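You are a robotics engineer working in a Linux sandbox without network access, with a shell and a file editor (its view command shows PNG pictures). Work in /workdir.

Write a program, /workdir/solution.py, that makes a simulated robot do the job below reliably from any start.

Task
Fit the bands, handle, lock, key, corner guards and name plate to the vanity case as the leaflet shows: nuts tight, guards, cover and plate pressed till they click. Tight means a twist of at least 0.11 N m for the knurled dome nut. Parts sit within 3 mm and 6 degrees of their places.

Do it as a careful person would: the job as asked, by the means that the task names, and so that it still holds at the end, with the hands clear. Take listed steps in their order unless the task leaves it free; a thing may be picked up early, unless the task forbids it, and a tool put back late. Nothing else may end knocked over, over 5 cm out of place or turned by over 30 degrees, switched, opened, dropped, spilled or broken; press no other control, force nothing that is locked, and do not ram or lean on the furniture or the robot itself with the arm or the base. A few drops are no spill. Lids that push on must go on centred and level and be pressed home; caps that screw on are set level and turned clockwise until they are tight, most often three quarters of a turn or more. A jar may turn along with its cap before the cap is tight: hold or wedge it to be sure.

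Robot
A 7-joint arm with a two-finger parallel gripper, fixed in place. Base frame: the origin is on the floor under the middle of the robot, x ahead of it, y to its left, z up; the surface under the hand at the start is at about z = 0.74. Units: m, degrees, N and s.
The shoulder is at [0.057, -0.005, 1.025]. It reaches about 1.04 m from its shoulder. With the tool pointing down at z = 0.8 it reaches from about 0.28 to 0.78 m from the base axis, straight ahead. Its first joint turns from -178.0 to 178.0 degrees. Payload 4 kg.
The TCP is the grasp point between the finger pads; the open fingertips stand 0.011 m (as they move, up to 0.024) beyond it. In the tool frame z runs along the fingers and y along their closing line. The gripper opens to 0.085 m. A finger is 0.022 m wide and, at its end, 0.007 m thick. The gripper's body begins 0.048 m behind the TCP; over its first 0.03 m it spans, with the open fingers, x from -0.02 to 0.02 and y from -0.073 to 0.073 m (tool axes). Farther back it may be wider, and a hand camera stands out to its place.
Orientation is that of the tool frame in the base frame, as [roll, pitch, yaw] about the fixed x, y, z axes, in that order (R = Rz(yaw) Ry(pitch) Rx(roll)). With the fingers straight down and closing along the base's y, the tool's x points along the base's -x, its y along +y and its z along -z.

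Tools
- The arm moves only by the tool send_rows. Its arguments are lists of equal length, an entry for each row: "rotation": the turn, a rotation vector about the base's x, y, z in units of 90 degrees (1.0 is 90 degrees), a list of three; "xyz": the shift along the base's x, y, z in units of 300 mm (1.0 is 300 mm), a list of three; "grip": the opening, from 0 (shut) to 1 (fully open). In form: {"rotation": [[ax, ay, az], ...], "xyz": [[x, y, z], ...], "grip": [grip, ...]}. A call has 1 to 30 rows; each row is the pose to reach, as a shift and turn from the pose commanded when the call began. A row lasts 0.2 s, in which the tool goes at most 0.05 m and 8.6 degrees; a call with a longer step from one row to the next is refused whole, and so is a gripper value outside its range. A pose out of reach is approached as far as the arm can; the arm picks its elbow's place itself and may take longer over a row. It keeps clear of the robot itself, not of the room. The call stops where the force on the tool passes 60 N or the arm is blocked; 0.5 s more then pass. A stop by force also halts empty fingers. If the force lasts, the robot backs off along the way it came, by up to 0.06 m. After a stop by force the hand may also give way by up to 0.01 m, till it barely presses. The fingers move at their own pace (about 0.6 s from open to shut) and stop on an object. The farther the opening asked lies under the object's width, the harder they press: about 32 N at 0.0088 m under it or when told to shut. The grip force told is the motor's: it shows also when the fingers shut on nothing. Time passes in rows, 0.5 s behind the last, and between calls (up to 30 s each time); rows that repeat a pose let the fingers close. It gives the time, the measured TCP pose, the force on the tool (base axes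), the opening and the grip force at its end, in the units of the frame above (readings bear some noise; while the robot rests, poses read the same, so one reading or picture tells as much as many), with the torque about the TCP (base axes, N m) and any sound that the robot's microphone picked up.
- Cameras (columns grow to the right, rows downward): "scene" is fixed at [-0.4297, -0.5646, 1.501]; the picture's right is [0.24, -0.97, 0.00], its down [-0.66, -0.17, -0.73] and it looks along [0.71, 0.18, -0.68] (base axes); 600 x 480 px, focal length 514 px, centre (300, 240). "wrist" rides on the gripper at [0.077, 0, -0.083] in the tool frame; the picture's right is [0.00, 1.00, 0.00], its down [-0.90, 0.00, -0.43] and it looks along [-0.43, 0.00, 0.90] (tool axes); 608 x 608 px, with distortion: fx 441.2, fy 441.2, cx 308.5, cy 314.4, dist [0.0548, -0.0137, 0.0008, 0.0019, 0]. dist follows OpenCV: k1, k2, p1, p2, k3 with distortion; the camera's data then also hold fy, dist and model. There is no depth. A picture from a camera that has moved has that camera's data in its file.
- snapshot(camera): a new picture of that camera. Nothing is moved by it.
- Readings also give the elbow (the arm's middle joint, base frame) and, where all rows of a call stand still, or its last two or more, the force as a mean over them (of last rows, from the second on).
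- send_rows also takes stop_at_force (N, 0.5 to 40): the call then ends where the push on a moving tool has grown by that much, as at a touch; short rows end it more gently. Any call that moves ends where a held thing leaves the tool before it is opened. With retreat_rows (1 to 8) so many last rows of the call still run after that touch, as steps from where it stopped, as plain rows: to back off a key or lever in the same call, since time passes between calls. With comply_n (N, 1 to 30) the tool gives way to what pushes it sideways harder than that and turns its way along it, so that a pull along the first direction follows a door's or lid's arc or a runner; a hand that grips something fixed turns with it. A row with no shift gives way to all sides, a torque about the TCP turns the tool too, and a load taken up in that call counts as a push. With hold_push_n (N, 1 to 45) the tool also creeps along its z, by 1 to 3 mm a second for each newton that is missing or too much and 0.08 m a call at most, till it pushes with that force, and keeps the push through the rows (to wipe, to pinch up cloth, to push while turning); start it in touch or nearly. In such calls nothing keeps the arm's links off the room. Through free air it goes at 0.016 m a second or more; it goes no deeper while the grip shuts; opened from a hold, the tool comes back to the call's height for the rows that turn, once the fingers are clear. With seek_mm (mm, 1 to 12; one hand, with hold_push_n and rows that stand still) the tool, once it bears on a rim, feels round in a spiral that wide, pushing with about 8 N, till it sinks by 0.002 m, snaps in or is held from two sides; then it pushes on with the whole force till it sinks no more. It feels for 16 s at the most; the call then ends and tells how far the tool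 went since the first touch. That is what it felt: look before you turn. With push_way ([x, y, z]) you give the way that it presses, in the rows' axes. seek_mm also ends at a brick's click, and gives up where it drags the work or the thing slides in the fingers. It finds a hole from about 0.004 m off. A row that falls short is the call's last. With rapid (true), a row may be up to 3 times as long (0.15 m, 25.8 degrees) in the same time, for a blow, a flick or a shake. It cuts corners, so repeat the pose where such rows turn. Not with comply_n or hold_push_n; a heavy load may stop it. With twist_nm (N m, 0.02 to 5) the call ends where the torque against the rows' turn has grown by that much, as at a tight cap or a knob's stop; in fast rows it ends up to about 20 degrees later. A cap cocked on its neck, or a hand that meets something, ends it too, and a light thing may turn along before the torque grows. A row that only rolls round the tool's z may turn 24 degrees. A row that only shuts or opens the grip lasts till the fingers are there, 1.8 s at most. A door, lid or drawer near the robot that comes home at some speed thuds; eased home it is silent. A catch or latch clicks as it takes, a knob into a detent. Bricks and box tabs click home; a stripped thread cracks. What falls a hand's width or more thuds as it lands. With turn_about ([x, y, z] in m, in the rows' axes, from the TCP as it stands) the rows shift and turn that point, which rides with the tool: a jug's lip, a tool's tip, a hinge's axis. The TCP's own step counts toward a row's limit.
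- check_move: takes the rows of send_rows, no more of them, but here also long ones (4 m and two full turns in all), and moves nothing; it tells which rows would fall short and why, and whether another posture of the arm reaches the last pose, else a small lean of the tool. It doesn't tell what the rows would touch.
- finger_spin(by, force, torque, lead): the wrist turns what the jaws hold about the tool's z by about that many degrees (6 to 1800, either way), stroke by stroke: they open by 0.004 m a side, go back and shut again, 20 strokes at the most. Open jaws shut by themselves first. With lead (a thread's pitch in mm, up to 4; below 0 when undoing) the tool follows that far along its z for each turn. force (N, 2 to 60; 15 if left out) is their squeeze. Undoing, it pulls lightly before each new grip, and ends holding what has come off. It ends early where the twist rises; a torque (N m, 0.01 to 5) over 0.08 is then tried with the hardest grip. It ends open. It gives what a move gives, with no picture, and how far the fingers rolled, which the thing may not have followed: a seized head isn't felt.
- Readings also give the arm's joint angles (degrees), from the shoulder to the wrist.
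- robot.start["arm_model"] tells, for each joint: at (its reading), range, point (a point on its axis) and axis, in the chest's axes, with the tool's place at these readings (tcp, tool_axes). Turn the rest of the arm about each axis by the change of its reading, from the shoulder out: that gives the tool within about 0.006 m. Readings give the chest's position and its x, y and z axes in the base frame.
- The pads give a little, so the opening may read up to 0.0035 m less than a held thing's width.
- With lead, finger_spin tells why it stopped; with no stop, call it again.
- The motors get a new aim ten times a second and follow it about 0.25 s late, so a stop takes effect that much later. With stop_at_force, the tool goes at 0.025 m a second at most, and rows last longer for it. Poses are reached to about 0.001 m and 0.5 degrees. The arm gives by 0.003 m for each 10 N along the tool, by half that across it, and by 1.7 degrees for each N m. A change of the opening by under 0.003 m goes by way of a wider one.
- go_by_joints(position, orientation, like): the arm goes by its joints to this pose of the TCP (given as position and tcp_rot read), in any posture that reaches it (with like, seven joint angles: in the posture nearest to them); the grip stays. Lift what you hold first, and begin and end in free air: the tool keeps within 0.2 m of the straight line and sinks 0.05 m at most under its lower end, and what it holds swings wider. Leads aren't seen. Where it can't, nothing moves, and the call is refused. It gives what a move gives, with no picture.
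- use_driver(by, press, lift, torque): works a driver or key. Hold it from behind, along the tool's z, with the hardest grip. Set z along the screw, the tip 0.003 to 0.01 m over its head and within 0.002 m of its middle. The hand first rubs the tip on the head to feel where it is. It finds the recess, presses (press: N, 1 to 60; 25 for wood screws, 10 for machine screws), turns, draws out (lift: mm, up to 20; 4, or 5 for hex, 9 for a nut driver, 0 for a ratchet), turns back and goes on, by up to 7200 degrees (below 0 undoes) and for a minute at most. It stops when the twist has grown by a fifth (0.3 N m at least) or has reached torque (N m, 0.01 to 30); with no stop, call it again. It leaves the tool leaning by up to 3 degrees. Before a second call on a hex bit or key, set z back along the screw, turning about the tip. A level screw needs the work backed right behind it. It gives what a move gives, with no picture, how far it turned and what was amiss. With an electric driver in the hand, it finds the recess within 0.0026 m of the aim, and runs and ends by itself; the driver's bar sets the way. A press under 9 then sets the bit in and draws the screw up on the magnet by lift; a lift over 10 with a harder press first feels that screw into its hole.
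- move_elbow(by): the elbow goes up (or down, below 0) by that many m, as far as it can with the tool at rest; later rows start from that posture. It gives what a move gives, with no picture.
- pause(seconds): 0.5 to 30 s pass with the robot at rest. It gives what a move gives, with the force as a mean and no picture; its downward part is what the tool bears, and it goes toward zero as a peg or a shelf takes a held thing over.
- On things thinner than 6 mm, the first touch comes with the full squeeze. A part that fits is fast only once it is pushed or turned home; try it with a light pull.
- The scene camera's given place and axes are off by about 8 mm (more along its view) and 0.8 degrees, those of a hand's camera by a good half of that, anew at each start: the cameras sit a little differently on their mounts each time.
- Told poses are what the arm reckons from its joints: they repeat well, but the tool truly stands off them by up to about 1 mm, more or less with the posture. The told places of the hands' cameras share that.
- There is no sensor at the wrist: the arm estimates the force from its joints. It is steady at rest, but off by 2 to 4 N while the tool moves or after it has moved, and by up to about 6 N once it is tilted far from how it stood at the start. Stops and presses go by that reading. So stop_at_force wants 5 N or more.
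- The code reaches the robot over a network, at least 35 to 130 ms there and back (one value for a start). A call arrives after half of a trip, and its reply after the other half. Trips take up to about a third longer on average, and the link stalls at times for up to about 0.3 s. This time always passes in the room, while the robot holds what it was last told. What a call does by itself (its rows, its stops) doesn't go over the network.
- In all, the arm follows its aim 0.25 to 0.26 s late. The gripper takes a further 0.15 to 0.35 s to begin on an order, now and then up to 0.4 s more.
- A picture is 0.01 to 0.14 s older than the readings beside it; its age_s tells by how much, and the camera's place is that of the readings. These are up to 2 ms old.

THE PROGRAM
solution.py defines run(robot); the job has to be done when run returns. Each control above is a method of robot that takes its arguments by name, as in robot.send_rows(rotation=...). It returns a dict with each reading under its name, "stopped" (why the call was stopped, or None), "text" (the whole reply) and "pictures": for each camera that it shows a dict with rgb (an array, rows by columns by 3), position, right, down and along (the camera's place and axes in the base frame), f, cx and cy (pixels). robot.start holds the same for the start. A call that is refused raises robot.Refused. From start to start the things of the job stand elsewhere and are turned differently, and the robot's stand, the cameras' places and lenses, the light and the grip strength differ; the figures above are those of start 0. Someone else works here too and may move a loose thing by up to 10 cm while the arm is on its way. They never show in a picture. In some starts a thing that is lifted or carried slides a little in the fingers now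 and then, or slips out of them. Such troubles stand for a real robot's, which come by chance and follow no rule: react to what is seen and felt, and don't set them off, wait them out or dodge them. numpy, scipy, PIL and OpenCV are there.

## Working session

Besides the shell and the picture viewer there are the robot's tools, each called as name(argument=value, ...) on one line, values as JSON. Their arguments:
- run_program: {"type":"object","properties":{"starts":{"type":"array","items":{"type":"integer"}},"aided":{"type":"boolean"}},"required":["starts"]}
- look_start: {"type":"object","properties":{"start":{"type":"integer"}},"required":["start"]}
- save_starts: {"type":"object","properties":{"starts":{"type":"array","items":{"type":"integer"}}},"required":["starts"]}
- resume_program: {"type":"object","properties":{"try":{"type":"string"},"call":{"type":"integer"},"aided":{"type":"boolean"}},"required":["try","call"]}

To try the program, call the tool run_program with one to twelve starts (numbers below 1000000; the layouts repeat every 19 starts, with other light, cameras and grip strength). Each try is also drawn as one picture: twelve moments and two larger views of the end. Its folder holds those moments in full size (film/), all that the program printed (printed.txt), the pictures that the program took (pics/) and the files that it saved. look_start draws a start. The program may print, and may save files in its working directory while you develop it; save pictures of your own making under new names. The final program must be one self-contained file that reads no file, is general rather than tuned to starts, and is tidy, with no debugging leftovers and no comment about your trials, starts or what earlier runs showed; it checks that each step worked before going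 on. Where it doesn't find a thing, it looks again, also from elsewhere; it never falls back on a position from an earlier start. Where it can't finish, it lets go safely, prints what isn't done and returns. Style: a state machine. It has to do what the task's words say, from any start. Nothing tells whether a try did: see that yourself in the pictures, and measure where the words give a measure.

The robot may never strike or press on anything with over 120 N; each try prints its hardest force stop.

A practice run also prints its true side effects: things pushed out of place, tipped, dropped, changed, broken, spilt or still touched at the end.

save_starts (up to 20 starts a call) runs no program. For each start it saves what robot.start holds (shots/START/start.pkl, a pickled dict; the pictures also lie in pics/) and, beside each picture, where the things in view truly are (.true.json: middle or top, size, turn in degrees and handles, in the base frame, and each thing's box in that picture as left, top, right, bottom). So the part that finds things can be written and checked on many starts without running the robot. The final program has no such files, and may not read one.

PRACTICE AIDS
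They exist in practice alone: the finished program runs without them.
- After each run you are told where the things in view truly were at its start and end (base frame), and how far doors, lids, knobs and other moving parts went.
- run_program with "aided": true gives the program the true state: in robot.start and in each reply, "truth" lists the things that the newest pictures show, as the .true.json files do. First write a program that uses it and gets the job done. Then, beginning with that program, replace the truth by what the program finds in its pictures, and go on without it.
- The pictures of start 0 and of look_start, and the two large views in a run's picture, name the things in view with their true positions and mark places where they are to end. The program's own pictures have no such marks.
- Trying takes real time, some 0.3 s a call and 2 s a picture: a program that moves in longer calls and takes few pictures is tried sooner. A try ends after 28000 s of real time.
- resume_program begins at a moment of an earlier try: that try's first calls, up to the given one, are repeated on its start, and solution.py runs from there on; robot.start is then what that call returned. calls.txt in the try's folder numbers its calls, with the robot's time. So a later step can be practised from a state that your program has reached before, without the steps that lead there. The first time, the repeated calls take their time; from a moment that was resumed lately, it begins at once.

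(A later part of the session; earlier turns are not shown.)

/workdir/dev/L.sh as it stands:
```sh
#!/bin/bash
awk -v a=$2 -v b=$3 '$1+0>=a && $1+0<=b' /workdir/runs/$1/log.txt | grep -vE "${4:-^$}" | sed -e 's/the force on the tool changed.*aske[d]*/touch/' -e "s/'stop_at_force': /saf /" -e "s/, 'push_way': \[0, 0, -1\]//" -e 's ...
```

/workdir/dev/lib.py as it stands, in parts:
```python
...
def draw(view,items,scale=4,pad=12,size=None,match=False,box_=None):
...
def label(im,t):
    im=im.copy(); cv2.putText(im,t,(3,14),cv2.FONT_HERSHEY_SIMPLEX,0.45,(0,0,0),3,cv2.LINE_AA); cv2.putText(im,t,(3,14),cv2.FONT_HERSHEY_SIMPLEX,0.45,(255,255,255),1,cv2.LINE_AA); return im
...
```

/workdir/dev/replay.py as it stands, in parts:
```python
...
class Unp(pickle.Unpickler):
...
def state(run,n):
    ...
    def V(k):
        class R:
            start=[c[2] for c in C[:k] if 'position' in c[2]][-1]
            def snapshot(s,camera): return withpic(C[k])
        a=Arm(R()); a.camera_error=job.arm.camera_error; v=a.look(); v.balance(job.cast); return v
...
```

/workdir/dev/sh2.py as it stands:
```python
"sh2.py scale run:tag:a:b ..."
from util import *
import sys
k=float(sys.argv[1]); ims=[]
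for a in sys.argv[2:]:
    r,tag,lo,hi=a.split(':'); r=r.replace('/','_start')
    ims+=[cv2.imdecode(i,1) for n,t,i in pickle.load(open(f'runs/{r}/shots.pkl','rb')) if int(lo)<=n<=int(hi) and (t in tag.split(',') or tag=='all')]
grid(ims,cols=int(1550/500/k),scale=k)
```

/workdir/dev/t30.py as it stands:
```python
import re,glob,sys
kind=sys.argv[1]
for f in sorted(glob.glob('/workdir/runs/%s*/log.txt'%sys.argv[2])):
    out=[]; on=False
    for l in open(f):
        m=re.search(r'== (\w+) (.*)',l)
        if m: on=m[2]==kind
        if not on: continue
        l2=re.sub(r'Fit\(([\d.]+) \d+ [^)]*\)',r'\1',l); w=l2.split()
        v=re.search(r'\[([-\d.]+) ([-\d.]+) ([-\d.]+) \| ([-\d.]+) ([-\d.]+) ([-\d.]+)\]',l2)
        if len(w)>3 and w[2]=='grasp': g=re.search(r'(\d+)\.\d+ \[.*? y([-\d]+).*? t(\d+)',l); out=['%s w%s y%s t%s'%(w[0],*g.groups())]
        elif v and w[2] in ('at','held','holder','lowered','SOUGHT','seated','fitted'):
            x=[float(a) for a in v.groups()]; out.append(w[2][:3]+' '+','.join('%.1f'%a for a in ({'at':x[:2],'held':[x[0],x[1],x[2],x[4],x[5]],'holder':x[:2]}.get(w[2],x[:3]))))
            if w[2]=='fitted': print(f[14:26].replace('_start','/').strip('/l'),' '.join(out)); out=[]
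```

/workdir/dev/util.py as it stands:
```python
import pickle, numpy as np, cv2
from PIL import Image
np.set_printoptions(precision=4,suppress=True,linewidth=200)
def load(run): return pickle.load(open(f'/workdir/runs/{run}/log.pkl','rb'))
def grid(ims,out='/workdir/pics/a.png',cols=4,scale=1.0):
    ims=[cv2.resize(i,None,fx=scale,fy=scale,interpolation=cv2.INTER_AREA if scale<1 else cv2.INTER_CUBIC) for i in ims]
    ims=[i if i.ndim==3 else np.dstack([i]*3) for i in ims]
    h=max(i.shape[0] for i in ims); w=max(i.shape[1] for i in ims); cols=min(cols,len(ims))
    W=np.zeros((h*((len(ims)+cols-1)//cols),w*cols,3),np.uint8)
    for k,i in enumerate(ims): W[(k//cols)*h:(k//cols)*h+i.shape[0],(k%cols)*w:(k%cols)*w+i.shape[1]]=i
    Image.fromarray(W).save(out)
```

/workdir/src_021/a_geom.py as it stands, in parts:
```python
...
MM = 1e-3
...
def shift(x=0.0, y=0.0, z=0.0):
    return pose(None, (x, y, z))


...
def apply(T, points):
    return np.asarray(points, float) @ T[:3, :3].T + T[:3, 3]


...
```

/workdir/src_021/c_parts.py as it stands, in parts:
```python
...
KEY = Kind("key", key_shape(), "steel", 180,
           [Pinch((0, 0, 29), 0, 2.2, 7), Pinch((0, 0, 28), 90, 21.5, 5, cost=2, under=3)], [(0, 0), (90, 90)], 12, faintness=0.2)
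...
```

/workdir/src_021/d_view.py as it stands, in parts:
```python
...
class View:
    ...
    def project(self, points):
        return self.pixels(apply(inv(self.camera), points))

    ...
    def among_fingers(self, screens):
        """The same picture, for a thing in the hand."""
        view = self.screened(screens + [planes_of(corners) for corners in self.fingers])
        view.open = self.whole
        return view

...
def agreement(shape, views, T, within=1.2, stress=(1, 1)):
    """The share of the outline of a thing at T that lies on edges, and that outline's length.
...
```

```bash
cd /workdir && for s in 5 6 7 8 11 13 14 15 16; do echo "-- $s"; awk '/== CHOOSE key/{f=1} f' runs/021_start$s/log.txt | grep -E "grasp key|held|lowered|SOUGHT|fitted key|seated|SETBACK|match key" | head -24 | cut -c1-200; done
```

```text
-- 5
757 1580s match key Fit(0.76 564 [104.5 -586.0 749.5 y45.4 t2.5])
757 1580s grasp key 2.200 [0.0 0.0 46.0 y-180.0 t180.0] 14.200 0.004 0.004 [0.00 -56.00 9.00 | 0.0 0.0 0.0] [292.1 -378.2 834.4 y128.3 t0.0]
768 1601s held Fit(0.74 254 [291.2 -377.6 891.9 y128.5 t2.0]) [0.00 0.29 0.01 | 0.1 -1.6 -0.2] alt 0.823 0.832 [-10.51 0.32 -2.33 | -0.1 -5.2 -0.1]
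770 1602s held Fit(0.81 245 [291.6 -377.4 852.8 y128.5 t1.2]) [0.15 -0.00 0.01 | -0.0 -1.3 -0.0] alt 0.854 0.957 [-11.0 -0.0 -2.1 y0.1 t22.5]
770 1602s SETBACK ALIGN key the key cannot be fitted as it is held
774 1608s held Fit(0.93 250 [290.3 -375.1 889.1 y128.2 t0.5]) [-3.49 0.02 -0.03 | -0.1 -0.6 0.0] alt 1.015 0.947 [-3.64 0.02 0.22 | -0.1 -4.1 0.0]
774 1608s SETBACK ALIGN key the key cannot be fitted as it is held
780 1623s SETBACK SET_ASIDE key there is nothing to set the part down on
787 1640s SETBACK SET_ASIDE key there is nothing to set the part down on
794 1656s SETBACK SET_ASIDE key there is nothing to set the part down on
801 1672s SETBACK SET_ASIDE key there is nothing to set the part down on
808 1688s SETBACK SET_ASIDE key there is nothing to set the part down on
815 1704s SETBACK SET_ASIDE key there is nothing to set the part down on
822 1720s SETBACK SET_ASIDE key there is nothing to set the part down on
829 1736s SETBACK SET_ASIDE key there is nothing to set the part down on
-- 6
847 1717s match key Fit(0.77 533 [104.1 -585.1 748.4 y45.8 t2.7])
847 1717s grasp key 2.200 [0.0 0.0 46.0 y-180.0 t180.0] 14.200 0.005 0.005 [0.00 -56.00 9.00 | 0.0 0.0 0.0] [302.5 -280.7 833.6 y88.4 t0.0]
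858 1737s held Fit(0.77 137 [302.0 -278.9 890.9 y88.4 t1.7]) [-0.17 0.26 -0.01 | -0.2 -1.8 -0.0] alt 0.849 0.802 [1.58 0.39 -2.39 | 0.1 -15.4 -0.1]
860 1738s held Fit(0.81 141 [302.3 -280.5 851.1 y88.3 t0.8]) [0.12 -0.04 0.02 | 0.2 0.6 0.0] alt 0.912 0.825 [2.14 0.13 -2.55 | 0.3 -0.6 0.0]
862 1742s lowered key [-0.24 -0.03 0.72 | 0.2 0.2 -0.1] 0 stopped in row 10: t
863 1742s held Fit(0.83 89 [302.9 -280.9 834.1 y88.4 t0.3]) [0.23 0.01 0.01 | 0.0 0.1 0.0] alt 0.941 0.883 [0.40 0.01 0.17 | 0.0 -13.3 -0.1]
863 1742s seated [-0.50 -0.05 0.72 | 0.1 0.3 -0.1]
866 1745s fitted key Fit(0.53 195 [302.6 -283.9 833.6 y85.2 t0.1]) [-3.24 -0.49 -0.02 | 0.1 -0.0 -3.3]
871 1754s fitted key Fit(0.76 397 [304.4 -281.9 833.6 y87.3 t0.3]) [-1.18 -2.14 0.19 | 0.2 0.0 -1.2]
871 1754s SETBACK VERIFY key the key does not sit in its place
877 1763s match key Fit(0.79 410 [302.8 -281.5 834.1 y88.3 t2.6])
877 1763s grasp key 2.200 [0.0 0.0 46.0 y-180.0 t180.0] 14.200 0.005 0.005 [0.00 -56.00 9.00 | 0.0 0.0 0.0] [302.3 -280.7 833.4 y88.4 t0.1]
886 1773s held Fit(0.60 167 [302.3 -283.6 890.7 y88.3 t6.4]) [0.01 0.22 0.01 | 0.2 6.4 0.1] alt 0.771 0.790 [2.3 0.5 -2.8 y-0.1 t22.5]
888 1775s held Fit(0.69 110 [302.2 -281.4 851.4 y88.6 t0.6]) [0.09 0.00 0.01 | 0.0 0.5 -0.1] alt 0.880 0.836 [4.66 0.13 0.06 | -0.2 9.6 0.1]
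890 1778s lowered key [-0.24 -0.36 14.91 | 0.2 -0.0 0.1] 0 stopped in row 3: th
891 1788s    . send_rows 4 {'hold_push_n': 8, 'push_way': [0, 0, -1], 'seek_mm': 3} w2.4 F [1.4 0.7 1.1] Mz 0.070 z877.1 q -11,17,26,131,31,22,-84 in row 4: it sank and bears again, or is held from tw
891 1788s SOUGHT key [-4.35 -0.47 2.60 | -0.0 1.4 0.1] 0 stopped in row 4: it sank and bears again, or is held from two sides; the commanded pose is now the measured one
892 1788s held Fit(0.78 105 [302.8 -284.6 835.9 y88.6 t1.7]) [-0.68 -0.16 -0.01 | 0.0 0.3 -0.1] alt 0.906 0.866 [-0.9 -0.0 -2.7 y0.2 t30.7]
892 1788s seated [-3.86 -0.63 2.34 | -0.0 1.7 0.2]
895 1791s fitted key Fit(0.78 179 [303.1 -285.3 833.6 y89.0 t0.2]) [-4.48 -0.96 -0.01 | -0.2 -0.0 0.4]
900 1802s fitted key Fit(0.34 400 [302.2 -284.1 831.7 y93.2 t0.2]) [-3.61 -0.27 -1.75 | 0.1 -0.0 4.7]
900 1802s SETBACK VERIFY key the key does not sit in its place
905 1810s match key Fit(0.64 41 [315.4 -267.1 824.6 y-18.0 t88.7])
905 1810s SETBACK PLAN key there is no way to take the key
-- 7
774 1616s match key Fit(0.64 570 [104.9 -656.2 749.0 y-134.4 t2.0])
774 1616s grasp key 2.200 [0.0 0.0 46.0 y0.0 t180.0] 14.200 0.003 0.003 [0.00 -56.00 9.00 | 0.0 0.0 0.0] [445.0 -445.1 833.7 y-134.5 t0.0]
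783 1631s held Fit(0.79 163 [445.1 -444.3 891.0 y-134.6 t0.9]) [0.12 0.19 0.06 | -0.2 -0.7 -0.2] alt 0.903 0.835 [-0.10 0.18 0.36 | -0.2 -0.8 -0.2]
785 1632s held Fit(0.89 180 [445.2 -445.2 852.1 y-134.3 t0.6]) [0.29 -0.03 0.04 | 0.0 -0.5 -0.2] alt 1.015 0.927 [1.61 0.03 -1.90 | 0.1 -0.8 -0.2]
787 1636s lowered key [-0.25 0.05 0.42 | -0.1 -0.2 0.2] 0 stopped in row 10: t
788 1636s held Fit(0.85 105 [445.0 -445.0 834.2 y-134.2 t0.5]) [-0.16 -0.01 0.04 | 0.1 0.4 -0.1] alt 0.989 0.929 [-0.47 -0.03 0.48 | 0.1 -0.3 -0.2]
788 1636s seated [-0.21 0.13 0.38 | 0.1 -0.6 0.3]
791 1639s fitted key Fit(0.55 201 [445.5 -445.9 833.9 y-142.5 t0.1]) [0.02 0.79 -0.02 | -0.1 -0.0 -8.0]
796 1648s fitted key Fit(0.81 460 [445.9 -446.2 834.7 y-134.1 t0.2]) [0.03 1.05 0.75 | -0.2 -0.0 0.4]
802 1657s fitted key Fit(0.82 399 [446.1 -446.7 833.4 y-134.6 t0.1]) [0.14 1.69 -0.19 | -0.1 0.0 -0.1]
-- 8
753 1576s match key Fit(0.62 592 [-1.4 -620.0 749.4 y-135.7 t1.5])
753 1576s grasp key 2.200 [0.0 0.0 46.0 y0.0 t180.0] 14.200 0.000 0.000 [0.00 -56.00 9.00 | 0.0 0.0 0.0] [337.6 -409.3 834.4 y-135.1 t0.0]
762 1590s held Fit(0.82 150 [338.4 -409.0 891.9 y-135.2 t0.7]) [-0.40 -0.30 0.01 | 0.0 -0.4 0.0] alt 0.917 0.859 [-8.86 0.44 -2.85 | 0.1 -5.8 -0.0]
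764 1592s held Fit(0.77 152 [337.0 -409.1 853.0 y-135.3 t1.0]) [0.39 0.09 -0.09 | -0.5 -0.8 0.0] alt 0.964 0.889 [1.30 0.09 -1.41 | -0.6 -1.1 0.1]
766 1596s lowered key [-0.01 0.31 0.43 | 0.1 0.2 0.2] 0 stopped in row 10: t
767 1596s held Fit(0.91 113 [337.9 -409.0 834.7 y-134.8 t1.0]) [-0.08 -0.02 -0.04 | -0.1 -0.8 -0.0] alt 1.003 0.906 [1.6 -0.0 -0.9 y0.1 t23.9]
767 1596s seated [-0.50 0.30 0.48 | 0.1 1.0 0.2]
770 1599s fitted key Fit(0.57 157 [336.7 -409.3 834.3 y-135.9 t0.1]) [0.29 -0.57 -0.00 | -0.1 0.0 -0.9]
777 1610s fitted key Fit(0.76 423 [337.7 -410.9 834.3 y-135.8 t0.4]) [0.12 1.24 -0.23 | -0.3 0.1 -0.7]
-- 11
689 1439s match key Fit(0.67 600 [32.9 -584.9 748.2 y45.2 t2.0])
689 1439s grasp key 2.200 [0.0 0.0 46.0 y-180.0 t180.0] 14.200 0.002 0.002 [0.00 -56.00 9.00 | 0.0 0.0 0.0] [375.6 -371.6 833.3 y-134.8 t0.0]
700 1460s held Fit(0.75 196 [375.3 -372.6 890.3 y-134.9 t1.6]) [-0.17 0.09 -0.00 | 0.3 -1.5 -0.1] alt 0.900 0.893 [-7.0 0.1 -3.8 y0.1 t23.2]
702 1462s held Fit(0.85 185 [375.1 -371.3 851.6 y-134.8 t1.3]) [-0.16 0.03 -0.06 | -0.1 1.3 -0.1] alt 0.939 0.892 [-5.16 0.10 -3.52 | 0.0 19.3 -0.0]
704 1465s lowered key [-0.04 0.18 -0.07 | 0.2 0.2 0.2] 0 stopped in row 10: t
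705 1465s held Fit(0.75 153 [374.8 -372.0 833.7 y-134.7 t1.4]) [0.62 -0.05 -0.01 | 0.3 -1.6 -0.1] alt 0.912 0.858 [-5.05 -0.03 -2.78 | 0.5 13.7 -0.0]
705 1465s seated [0.15 -0.00 -0.04 | -0.0 -1.4 0.3]
708 1468s fitted key Fit(0.80 208 [375.0 -370.9 833.3 y-135.4 t0.1]) [0.01 -0.68 0.02 | 0.1 0.0 -0.6]
730 1504s fitted key Fit(0.78 409 [375.2 -371.0 833.5 y-134.3 t0.1]) [-0.53 -0.62 0.13 | -0.1 -0.0 0.5]
-- 13
840 1732s match key Fit(0.69 518 [105.3 -592.2 749.0 y43.7 t2.1])
840 1732s grasp key 2.200 [0.0 0.0 46.0 y-180.0 t180.0] 14.200 0.003 0.003 [0.00 -56.00 9.00 | 0.0 0.0 0.0] [370.3 -403.4 833.8 y122.7 t0.0]
849 1745s held Fit(0.71 137 [369.4 -403.7 890.8 y122.8 t1.9]) [0.25 0.34 0.00 | -0.0 -1.8 0.0] alt 0.834 0.714 [-9.4 -0.5 0.1 y0.2 t22.6]
851 1747s held Fit(0.77 146 [370.1 -403.5 851.6 y122.8 t0.2]) [0.17 -0.08 -0.04 | 0.1 0.1 -0.0] alt 0.914 0.821 [2.76 -0.03 -3.88 | 0.1 7.1 -0.1]
853 1751s lowered key [-0.05 -0.04 0.70 | 0.1 -0.1 0.3] 0 stopped in row 10: t
854 1751s held Fit(0.75 122 [370.8 -403.2 834.4 y122.9 t0.3]) [-0.02 -0.10 0.02 | 0.2 0.3 -0.1] alt 0.918 0.848 [-10.2 0.0 -0.3 y-0.1 t23.0]
854 1751s seated [-0.19 -0.23 0.68 | -0.1 0.2 0.4]
857 1754s fitted key Fit(0.90 189 [372.0 -402.9 833.7 y122.2 t0.1]) [-0.54 -1.06 -0.06 | 0.1 0.0 -0.4]
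878 1787s fitted key Fit(0.82 423 [371.8 -403.5 834.5 y122.9 t0.2]) [-1.17 -1.01 0.38 | 0.1 0.0 0.3]
-- 14
845 1782s match key Fit(0.69 577 [140.9 -550.4 748.4 y-134.9 t0.8])
845 1782s grasp key 2.200 [0.0 0.0 46.0 y0.0 t180.0] 14.200 0.000 0.000 [0.00 -56.00 9.00 | 0.0 0.0 0.0] [481.4 -337.7 833.8 y-134.8 t0.0]
856 1801s held Fit(0.73 167 [482.3 -336.7 890.8 y-134.5 t1.6]) [-0.52 0.16 0.01 | 0.1 -1.6 -0.1] alt 0.888 0.806 [-9.90 0.28 -2.74 | 0.1 6.4 0.0]
858 1802s held Fit(0.81 250 [480.7 -338.2 852.7 y-134.2 t0.8]) [0.37 0.05 -0.06 | 0.5 -0.3 -0.2] alt 0.945 0.860 [-11.09 0.09 -3.00 | 0.1 14.2 0.1]
860 1806s lowered key [-0.33 0.03 -0.35 | 0.1 0.0 0.1] 0 stopped in row 10: t
861 1806s held Fit(0.79 161 [481.4 -337.4 833.6 y-134.8 t0.1]) [-0.10 0.09 -0.01 | -0.1 -0.1 0.0] alt 0.936 0.886 [-9.71 0.11 -0.17 | -0.2 13.2 0.2]
861 1806s seated [-0.47 -0.13 -0.34 | -0.0 0.1 0.1]
864 1810s fitted key Fit(0.63 188 [480.9 -338.5 834.0 y-135.4 t0.1]) [0.62 0.00 -0.02 | -0.1 0.0 -0.5]
871 1818s fitted key Fit(0.52 393 [481.3 -339.2 833.9 y-132.0 t0.1]) [0.52 0.68 -0.33 | 0.2 0.0 2.9]
-- 15
736 1569s match key Fit(0.65 549 [101.0 -565.3 748.6 y46.4 t0.7])
736 1569s grasp key 2.200 [0.0 0.0 46.0 y-180.0 t180.0] 14.200 0.000 0.000 [0.00 -56.00 9.00 | 0.0 0.0 0.0] [445.7 -374.1 834.0 y-135.0 t0.0]
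747 1590s held Fit(0.71 182 [445.0 -375.4 891.0 y-134.9 t2.2]) [-0.06 0.08 -0.04 | -0.0 -2.1 0.0] alt 0.908 0.862 [2.7 -0.8 -2.2 y0.3 t27.7]
749 1592s held Fit(0.73 182 [445.8 -374.2 852.5 y-134.9 t0.2]) [0.05 -0.00 -0.00 | -0.0 -0.0 -0.0] alt 0.920 0.869 [-2.55 0.09 -3.18 | 0.2 9.8 -0.1]
751 1596s lowered key [0.45 0.47 0.25 | 0.1 0.1 0.0] 0 stopped in row 10: t
752 1596s held Fit(0.67 136 [445.6 -374.9 834.2 y-134.9 t0.3]) [-0.06 -0.02 0.02 | 0.0 0.1 -0.1] alt 0.918 0.868 [-0.11 -0.96 0.10 | 0.2 -4.6 0.5]
752 1596s seated [0.43 0.44 0.23 | 0.1 0.2 0.1]
755 1599s fitted key Fit(0.49 194 [445.3 -373.5 834.3 y-133.6 t0.1]) [-0.16 -0.43 -0.01 | -0.1 -0.0 1.4]
760 1607s fitted key Fit(0.72 400 [445.1 -372.5 834.1 y-135.0 t0.2]) [-0.64 -1.27 0.18 | 0.3 0.1 0.0]
766 1617s fitted key Fit(0.87 394 [445.2 -372.4 833.7 y-134.3 t0.2]) [-1.21 -1.34 -0.28 | 0.2 -0.0 0.6]
-- 16
690 1519s match key Fit(0.62 511 [68.4 -550.0 747.8 y-135.6 t2.1])
690 1519s grasp key 2.200 [0.0 0.0 46.0 y0.0 t180.0] 14.200 0.003 0.003 [0.00 -56.00 9.00 | 0.0 0.0 0.0] [409.6 -338.1 833.5 y-135.0 t0.0]
699 1534s held Fit(0.76 139 [410.4 -337.4 890.4 y-134.9 t0.7]) [-0.62 0.43 -0.07 | -0.1 -0.5 -0.1] alt 0.881 0.775 [-10.61 0.39 -3.45 | 0.3 8.0 0.0]
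701 1536s held Fit(0.80 139 [409.5 -339.1 851.8 y-134.8 t0.4]) [0.43 -0.04 -0.09 | 0.2 -0.2 -0.1] alt 0.951 0.876 [1.82 -0.07 -1.78 | 0.3 -0.9 -0.1]
703 1539s lowered key [-0.17 0.20 9.44 | 0.1 -0.2 0.1] 0 stopped in row 6: th
704 1542s    . send_rows 4 {'hold_push_n': 8, 'push_way': [0, 0, -1], 'seek_mm': 2} w2.4 F [ 2.5 -1.2 -0.3] Mz 0.250 z878.9 q -41,33,3,92,-2,53,-89 in row 4: it sank and bears again, or is held from t
704 1542s SOUGHT key [-0.63 -0.44 -0.16 | -0.0 0.2 -0.0] 0 stopped in row 4: it sank and bears again, or is held from two sides; the commanded pose is now the measured one
705 1542s held Fit(0.83 100 [411.0 -337.6 833.7 y-134.8 t2.2]) [0.15 -0.00 -0.08 | 0.1 -2.0 -0.0] alt 0.971 0.901 [2.8 -0.0 -1.9 y-0.2 t29.3]
705 1542s seated [-1.48 -0.40 -0.05 | 0.1 2.2 0.0]
708 1545s fitted key Fit(0.80 192 [410.0 -339.6 833.7 y-135.3 t0.3]) [0.29 1.45 0.00 | 0.3 -0.0 -0.4]
715 1554s fitted key Fit(0.79 396 [409.5 -340.0 833.6 y-134.7 t0.3]) [1.07 0.68 -0.17 | -0.3 0.0 0.2]
```

```bash
cd /workdir && grep -B1 -A4 "SLID" runs/02[01]_start*/log.txt | grep -E "held|SLID" | grep -v key | cut -c6-230 | head -60; ./py dev/t30.py 'lock cover' 021
```

```text
020_start2/log.txt-707 1495s held Fit(0.63 1031 [557.8 -413.9 871.7 y45.4 t12.0]) [-0.43 -0.06 0.37 | 0.1 -11.7 -0.2] alt 0.792 0.924 [0.42 -0.07 1.98 | 0.2 0.8 -0.1]
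020_start2/log.txt:707 1495s SLID name plate
020_start2/log.txt-709 1496s held Fit(0.80 999 [559.1 -415.7 833.6 y45.3 t0.6]) [-0.10 -0.01 0.05 | 0.1 0.3 0.0] alt 0.967 0.902 [-0.26 0.02 0.29 | 0.1 -0.1 0.0]
020_start9/log.txt-669 1310s held Fit(0.62 189 [533.5 169.0 848.1 y-39.3 t0.1]) [0.23 -0.04 -0.15 | -0.0 0.0 -0.0] alt 0.823 0.826 [1.50 -0.22 -2.19 | 0.0 6.6 -0.0]
020_start9/log.txt:669 1310s SLID nut
021_start13/log.txt-260 447s held Fit(0.75 844 [383.7 -313.2 830.8 y-57.9 t0.2]) [-0.51 0.02 0.45 | -0.0 -0.1 0.0] alt 0.850 0.885 [-0.17 0.03 0.93 | 0.0 -1.3 0.1]
021_start13/log.txt:260 447s SLID saddle
021_start5/log.txt-267 474s held Fit(0.58 1119 [339.2 -343.2 884.7 y-52.0 t2.0]) [0.24 -0.08 -2.23 | 0.0 2.2 0.1] alt 0.626 0.807 [-4.67 0.02 -5.89 | -0.0 1.3 -0.1]
021_start5/log.txt:267 474s SLID handle
021_start5/log.txt-678 1461s held Fit(0.59 424 [293.0 -378.5 826.3 y128.5 t1.1]) [-0.07 -0.08 0.01 | 0.0 1.0 -0.0] alt 0.807 0.846 [-4.04 -0.01 4.58 | -0.0 -2.3 -0.0]
021_start5/log.txt:678 1461s SLID lock barrel
021_start5/log.txt-768 1601s held Fit(0.74 254 [291.2 -377.6 891.9 y128.5 t2.0]) [0.00 0.29 0.01 | 0.1 -1.6 -0.2] alt 0.823 0.832 [-10.51 0.32 -2.33 | -0.1 -5.2 -0.1]
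021_start5/log.txt-770 1602s held Fit(0.81 245 [291.6 -377.4 852.8 y128.5 t1.2]) [0.15 -0.00 0.01 | -0.0 -1.3 -0.0] alt 0.854 0.957 [-11.0 -0.0 -2.1 y0.1 t22.5]
021_start6/log.txt-338 585s held Fit(0.53 781 [360.1 -213.7 891.9 y89.7 t10.5]) [-1.38 0.02 1.11 | -0.0 10.4 -0.1] alt 0.731 0.893 [0.02 0.24 2.46 | 0.3 -0.6 0.1]
021_start6/log.txt:338 585s SLID bridge
021_start6/log.txt-340 587s held Fit(0.84 829 [360.0 -213.2 854.1 y89.2 t0.6]) [0.01 0.12 -0.05 | 0.4 -0.1 0.2] alt 0.996 0.926 [0.02 0.13 -0.05 | 0.5 -0.2 0.2]
021_start6/log.txt-364 623s held Fit(0.62 599 [357.8 -353.5 853.3 y89.3 t5.6]) [1.00 0.58 -0.34 | 0.2 -5.8 0.0] alt 0.791 0.897 [0.60 0.04 -0.44 | 0.2 13.7 -0.0]
021_start6/log.txt:364 623s SLID bridge
021_start6/log.txt-366 624s held Fit(0.80 598 [359.0 -353.2 853.2 y89.4 t0.3]) [0.10 -0.04 -0.18 | -0.0 -0.0 0.0] alt 0.974 0.906 [0.09 -0.04 -0.17 | -0.1 0.1 0.0]
021_start6/log.txt-886 1773s held Fit(0.60 167 [302.3 -283.6 890.7 y88.3 t6.4]) [0.01 0.22 0.01 | 0.2 6.4 0.1] alt 0.771 0.790 [2.3 0.5 -2.8 y-0.1 t22.5]
021_start6/log.txt-888 1775s held Fit(0.69 110 [302.2 -281.4 851.4 y88.6 t0.6]) [0.09 0.00 0.01 | 0.0 0.5 -0.1] alt 0.880 0.836 [4.66 0.13 0.06 | -0.2 9.6 0.1]
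021_start6/log.txt-922 1835s held Fit(0.80 115 [302.7 -281.2 890.4 y88.4 t2.5]) [-0.09 -0.25 0.05 | 1.0 2.5 0.0] alt 0.875 0.902 [-0.7 -0.1 0.5 y0.4 t33.4]
021_start6/log.txt-924 1838s held Fit(0.78 236 [302.1 -280.8 852.1 y88.2 t1.5]) [-0.49 0.08 0.02 | 0.4 1.4 0.1] alt 0.942 0.885 [-0.78 0.10 0.28 | 0.3 7.9 0.1]
021/11 655 w43 y-90 t168 at -0.5,-0.3 hel 0.4,-0.1,-1.0,-3.1,0.3 hel 0.2,0.1,-0.2,0.0,0.0 low -0.2,0.2,10.0 SOU -0.2,-0.3,1.0 hel 0.2,0.0,-0.3,0.1,-0.0 sea -0.2,-0.4,1.3 fit -0.6,-0.6,1.1
021/13 815 w43 y90 t180 at 0.2,-0.6 hel -0.7,-0.1,0.4,-0.1,-0.2 hel -0.2,-0.0,0.2,-0.1,0.0 low -0.1,-0.6,-1.1 fit 0.0,0.5,0.2
021/14 817 w43 y-90 t180 at -0.2,-0.0 hel -0.6,0.0,1.3,-1.6,-0.1 hel -0.3,-0.1,0.3,-0.1,-0.1 low -0.2,0.2,8.7 SOU -0.1,0.9,-1.7 fit -0.1,-0.4,0.3
021/15 711 w43 y-90 t180 at -0.1,0.1 hel 0.1,-0.2,0.3,0.3,-0.1 hel -0.1,-0.0,0.3,-1.7,-0.0 low -0.2,0.4,-0.7 fit -0.2,-0.5,0.4
021/16 662 w43 y90 t180 at -0.0,0.6 hel -0.9,0.3,0.6,-1.8,-0.2 hel -0.2,-0.2,0.3,-0.2,-0.1 low 0.2,0.3,9.1 SOU -0.3,-1.1,-1.6 fit -0.2,0.6,0.6
021/5 731 w43 y90 t180 at -0.0,0.4 hel -0.8,-0.1,0.8,-1.1,0.1 hel 0.0,0.0,-0.0,0.3,0.0 low 0.0,-0.1,8.7 SOU 0.0,-0.7,-1.3 fit -0.2,0.3,0.2
021/6 825 w43 y-90 t180 at 0.2,-0.2 hel -0.2,0.1,0.3,-1.3,0.1 hel -0.1,-0.0,0.1,0.1,0.0 low 0.1,-0.4,8.9 SOU 0.2,0.1,-1.1 fit 0.0,-0.6,0.5
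021/7 746 w43 y-90 t180 at -0.2,-0.0 hel -0.5,0.2,1.0,-1.6,0.1 hel -0.2,-0.1,0.2,-0.1,-0.1 low 0.2,-0.1,8.7 SOU 0.0,1.0,-1.9 fit 0.2,-0.6,0.5
021/8 723 w43 y90 t174 at 0.3,0.1 hel -0.9,0.2,0.6,-0.2,0.1 hel 0.1,-0.0,-0.1,0.2,-0.0 low 0.2,0.4,9.2 SOU 0.2,-0.5,-1.0 fit 0.1,0.6,0.3
```

```bash
cd /workdir && ./py dev/sh2.py 0.6 021/6:held,verify,refine:858:953 && dev/L.sh 021_start6 905 953 ' \. ' 200 | grep -vE "fitted (corner|band|saddle|bridge|nut|lock|name|handle)" | head -50
```

```text
905 1810s match key Fit(0.64 41 [315.4 -267.1 824.6 y-18.0 t88.7])
905 1810s refine Fit(0.68 43 [315.5 -267.1 824.5 y-18.0 t88.4]) Fit(0.62 47 [315.9 -267.1 824.9 y-18.8 t90.0])
905 1810s == PLAN key
905 1810s SETBACK PLAN key there is no way to take the key
905 1810s == RECOVER key
906 1812s == CHOOSE key
906 1812s mem (253 3251) 21:14:42 134.265
906 1812s == INSPECT key
911 1820s match key Fit(0.56 425 [301.6 -288.8 827.2 y87.6 t6.2])
911 1820s refine Fit(0.62 452 [303.3 -288.9 828.7 y90.5 t6.8]) Fit(0.54 445 [302.6 -285.9 828.6 y90.4 t0.0])
911 1820s == PLAN key
911 1820s grasp key 2.200 [0.0 0.0 46.0 y-180.0 t180.0] 14.200 0.045 0.045 [0.00 -56.00 9.00 | 0.0 0.0 0.0] [302.0 -280.5 833.5 y88.5 t0.2]
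911 1820s == PICK key
916 1828s refine Fit(0.65 631 [302.6 -288.8 828.6 y89.4 t6.4]) Fit(0.61 634 [302.7 -285.8 828.6 y89.2 t0.0])
916 1828s before grasp Fit(0.65 631 [302.6 -288.8 828.6 y89.4 t6.4]) (0.836 188.059)
918 1831s at grasp [-0.70 -0.03 0.28 | -0.1 -0.0 0.1]
920 1834s == ALIGN key
922 1835s held Fit(0.80 115 [302.7 -281.2 890.4 y88.4 t2.5]) [-0.09 -0.25 0.05 | 1.0 2.5 0.0] alt 0.875 0.902 [-0.7 -0.1 0.5 y0.4 t33.4]
922 1835s SLID key
922 1835s case Fit(0.95 466 [358.0 -282.0 824.5 y-91.5 t0.0]) [-0.00 0.02 0.19 | 0.2 0.1 0.0]
922 1835s holder Fit(0.76 193 [302.3 -280.3 824.5 y88.1 t0.0]) [0.21 -0.27 0.00 | 0.0 -0.0 -0.4]
924 1838s held Fit(0.78 236 [302.1 -280.8 852.1 y88.2 t1.5]) [-0.49 0.08 0.02 | 0.4 1.4 0.1] alt 0.942 0.885 [-0.78 0.10 0.28 | 0.3 7.9 0.1]
924 1838s case Fit(0.79 294 [358.0 -282.0 824.6 y-91.6 t0.0]) [0.01 0.06 0.11 | 0.0 0.0 -0.0]
924 1838s holder Fit(0.81 233 [302.6 -280.1 824.6 y89.4 t0.0]) [0.39 -0.49 0.00 | 0.0 -0.0 0.9]
924 1838s == INSERT key
926 1841s lowered key [-0.08 -0.11 10.25 | 0.0 0.1 0.2] 0 stopped in row 5: th
927 1848s SOUGHT key [3.43 0.53 -1.07 | -0.6 -1.3 -0.8] 0 stopped in row 4: it sank and bears again, or is held from two sides; the commanded pose is now the measured one
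928 1848s held Fit(0.76 107 [302.1 -275.6 833.4 y87.7 t1.4]) [-1.37 -0.01 -0.05 | 0.0 0.0 0.1] alt 0.841 0.787 [0.21 0.20 -2.72 | 0.1 5.5 0.0]
928 1848s seated [4.50 0.53 -0.22 | -0.5 -1.3 -0.8]
930 1851s == VERIFY key
931 1851s case Fit(0.80 328 [357.9 -282.0 824.5 y-91.6 t0.0]) [0.00 -0.13 -0.12 | -0.0 -0.0 -0.0]
931 1851s fitted key Fit(0.79 215 [301.0 -280.1 833.6 y87.4 t0.2]) [0.34 0.93 0.07 | -0.2 -0.0 -1.0]
931 1851s == CHOOSE ()
931 1851s mem (253 3433) 21:15:37 136.955
931 1851s == REVIEW ()
938 1861s case Fit(0.79 2421 [358.0 -282.8 824.5 y-91.6 t0.1]) [0.82 0.12 0.01 | -0.1 -0.0 -0.1]
938 1861s == CENTRE ()
945 1874s == REVIEW ()
952 1883s case Fit(0.78 2440 [357.8 -283.1 824.5 y-91.6 t0.1]) [0.26 -0.23 -0.03 | 0.0 0.0 0.0]
952 1883s fitted key Fit(0.79 407 [300.8 -281.0 833.6 y87.9 t0.0]) [0.50 1.03 0.05 | -0.2 0.0 -0.5]
952 1883s == FINISH ()
953 1887s cpu 143.604 mem (253 3429)
```

View /workdir/pics/a.png

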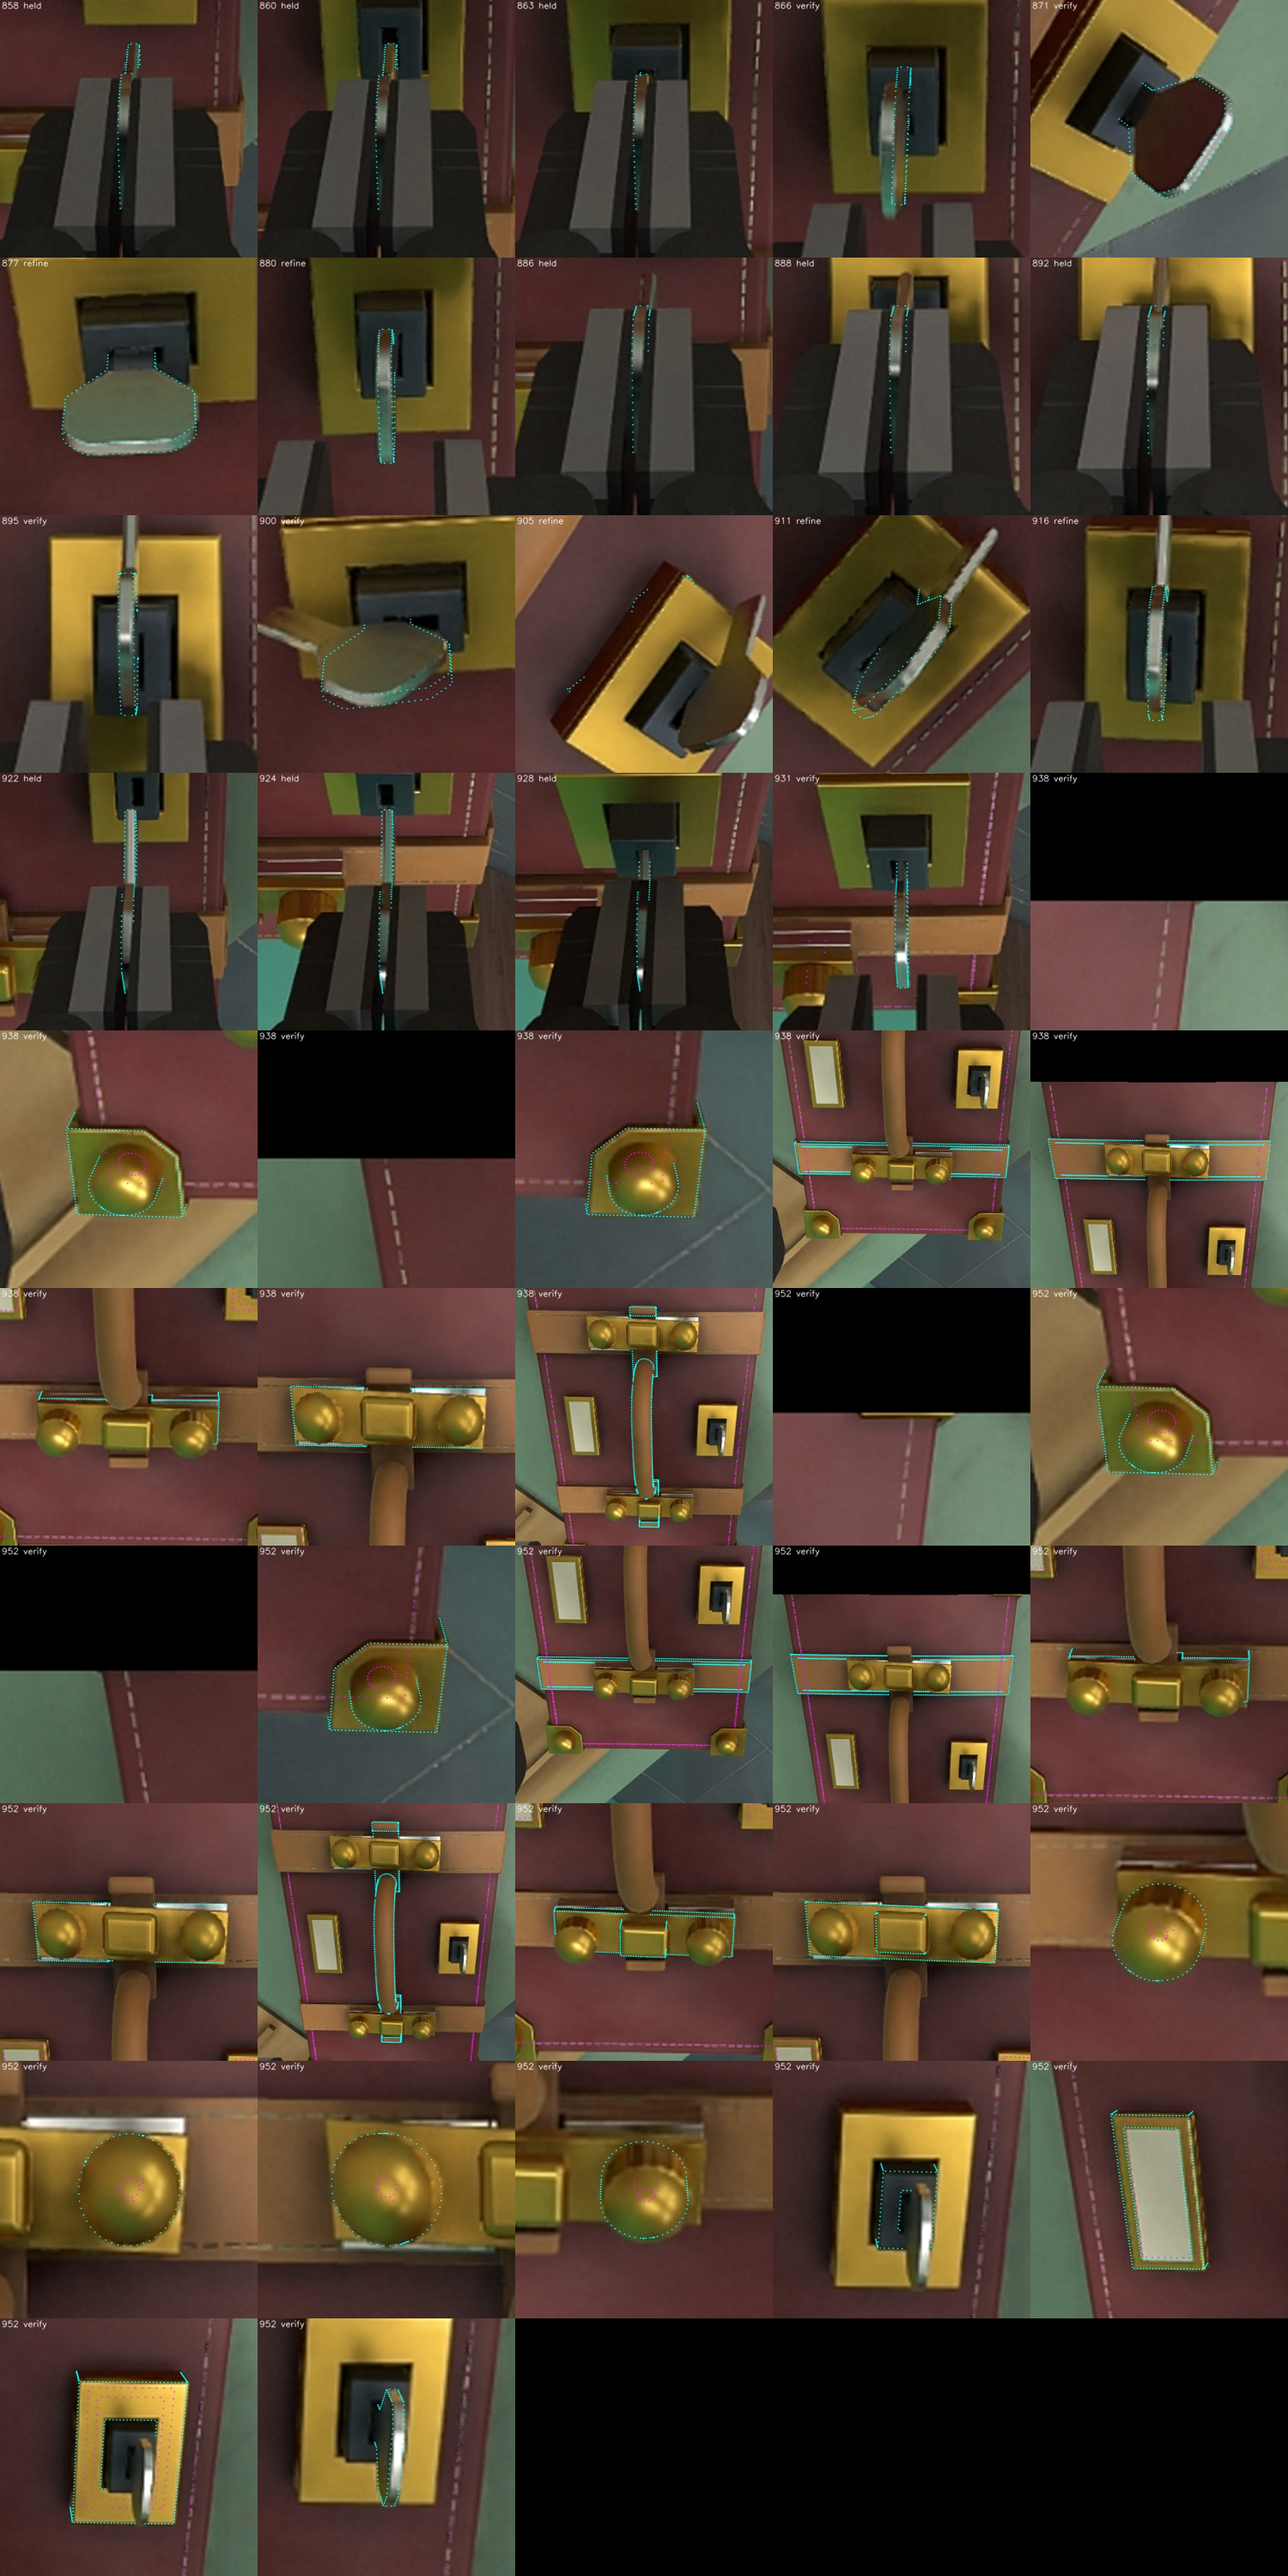

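```bash
cd /workdir && cat > dev/t31.py <<'E'
"key tip test"
from replay import *
import re
ims=[]
for d in sorted(glob.glob('runs/0[12][0189]_start*')):
    run=d[5:]
    if not os.path.exists(d+'/states.pkl') or not os.path.exists(d+'/log.txt'): continue
    L=open(d+'/log.txt').read().split('\n'); i=[k for k,l in enumerate(L) if '== ALIGN key' in l]
    if not i: continue
    n0=int(L[i[0]].split()[0]); ns=[int(l.split()[0]) for l in L[i[0]:] if ' held ' in l][:2]
    try: job=state(run,n0)
    except Exception as e: print(run,e); continue
    for n in ns:
        v=job.V(n); g=v.tool@job.held; w=v.among_fingers([])
        xs=np.arange(-9,9.1,0.5); ev=[]
        for x in xs:
            s,l=agreement(KEY.shape,[w],v.tool@shift(x*MM)@job.held,1.5); ev.append((s-0.5)*l)
        ev=np.array(ev); print(run,n,'best %.1f gain %.1f'%(xs[ev.argmax()],ev.max()-ev[18]),(ev[::3]-ev[18]).round())
        if n==ns[0]: ims.append(label(draw(w,[(KEY.shape,g@shift(y=0.006))],size=200,box_=(*w.project(apply(g,[0,0,0.008])),45)),run[:3]+run[9:]))
grid(ims,cols=7)
E
./py dev/t31.py
```

```text
018_start0 140 best -0.5 gain 3.6 [-27. -24. -24. -15.  -9.  -1.   0. -10. -21. -27. -33. -38. -53.]
018_start0 142 best -0.5 gain 2.3 [-38. -35. -29. -25. -20. -12.   0.  -9. -12. -20. -23. -53. -67.]
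018_start3 206 best -1.0 gain 9.7 [-18. -19. -13.  -2.  -1.   6.   0.  -8. -12. -12. -23. -39. -44.]
018_start3 208 best -0.5 gain 4.1 [-36. -38. -28. -14. -12.  -3.   0.  -9.  -9.  -9. -18. -28. -37.]
018_start6 168 best -0.5 gain 4.2 [-19. -19. -13. -12.  -4.  -4.   0. -10. -17. -34. -48. -66. -64.]
018_start6 170 best -0.5 gain 3.7 [-31. -33. -23. -21. -12.  -9.   0. -10. -16. -27. -43. -60. -71.]
020_start0 875 best 0.0 gain 0.0 [-42. -40. -35. -30. -24. -17.   0. -10. -19. -30. -38. -45. -50.]
020_start0 877 best 0.0 gain 0.0 [-46. -45. -41. -37. -28. -22.   0.  -7. -14. -14. -11. -38. -54.]
020_start2 756 best -0.5 gain 2.2 [-12.  -5. -12.  -6.  -9.  -8.   0. -18. -22. -35. -46. -60. -62.]
020_start2 758 best 0.0 gain 0.0 [-33. -21. -26. -26. -22. -15.   0. -22. -29. -41. -49. -64. -77.]
020_start4 895 best 0.0 gain 0.0 [ -7.  -9. -14. -12. -17. -15.   0. -16. -18. -27. -25. -40. -36.]
020_start4 897 best 0.5 gain 1.6 [-11. -12. -16. -13. -16. -14.   0.  -9.  -7. -12. -10. -20. -18.]
020_start9 917 best 0.0 gain 0.0 [-30. -29. -29. -27. -16.  -8.   0. -21. -30. -51. -61. -76. -69.]
020_start9 919 best -0.5 gain 1.6 [-29. -27. -26. -26. -14.  -8.   0. -17. -27. -35. -40. -50. -67.]
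021_start11 700 best -0.5 gain 1.6 [-22. -19. -22. -26. -20. -14.   0.  -9. -18. -13. -32. -42. -59.]
021_start11 702 best -0.5 gain 2.4 [-33. -28. -30. -29. -24. -20.   0.  -9. -16. -29. -37. -39. -67.]
021_start13 849 best 0.0 gain 0.0 [-13. -13. -16. -11.  -9.  -7.   0. -15. -13. -21. -22. -32. -28.]
021_start13 851 best 0.0 gain 0.0 [-23. -19. -17. -22. -16. -14.   0. -15.  -9. -21. -20. -21. -25.]
021_start14 856 best -1.0 gain 6.7 [  1.  -3.  -2.  -4.  -4.   2.   0.  -8. -13. -16. -21. -32. -39.]
021_start14 858 best -0.5 gain 3.5 [ -5.  -7.  -7.  -8. -10.  -4.   0.  -9.  -7. -17. -14. -24. -22.]
021_start15 747 best -0.5 gain 4.7 [-19. -18. -16. -14.  -8.   2.   0.  -7. -11. -27. -35. -58. -61.]
021_start15 749 best -0.5 gain 3.3 [-25. -24. -21. -24. -15.  -1.   0.  -4. -10. -21. -28. -44. -54.]
021_start16 699 best -9.0 gain 16.2 [ 16.   6.   6.  -0.  -1.  -0.   0. -12. -18. -13. -22. -29. -38.]
021_start16 701 best -0.5 gain 4.8 [  0. -10.  -7. -11. -12. -10.   0. -12. -12. -20. -19. -24. -33.]
021_start5 768 best -5.0 gain 4.6 [  2.  -0.  -1.   2.  -1.   1.   0. -15. -23. -25. -34. -51. -61.]
021_start5 770 best 0.0 gain 0.0 [-13. -14. -16. -16. -15. -10.   0. -18. -31. -36. -43. -53. -68.]
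021_start6 858 best -0.5 gain 1.8 [-27. -24. -27. -13. -10.  -5.   0.  -8. -12. -33. -51. -71. -66.]
021_start6 860 best -0.5 gain 0.3 [-41. -43. -43. -30. -23. -13.   0. -12. -21. -41. -52. -63. -80.]
021_start7 783 best 0.0 gain 0.0 [-33. -32. -28. -24. -23. -17.   0. -19. -28. -26. -42. -47. -60.]
021_start7 785 best 0.5 gain 2.0 [-52. -48. -42. -39. -29. -22.   0. -17. -25. -40. -56. -56. -76.]
021_start8 762 best -7.5 gain 9.8 [  8.  10.  -4.  -4.  -4.  -2.   0. -14. -10. -15. -22. -26. -30.]
021_start8 764 best -8.0 gain 4.1 [  0.   0.  -7.  -6. -10. -10.   0.  -8.  -5. -16. -15. -19. -29.]
```

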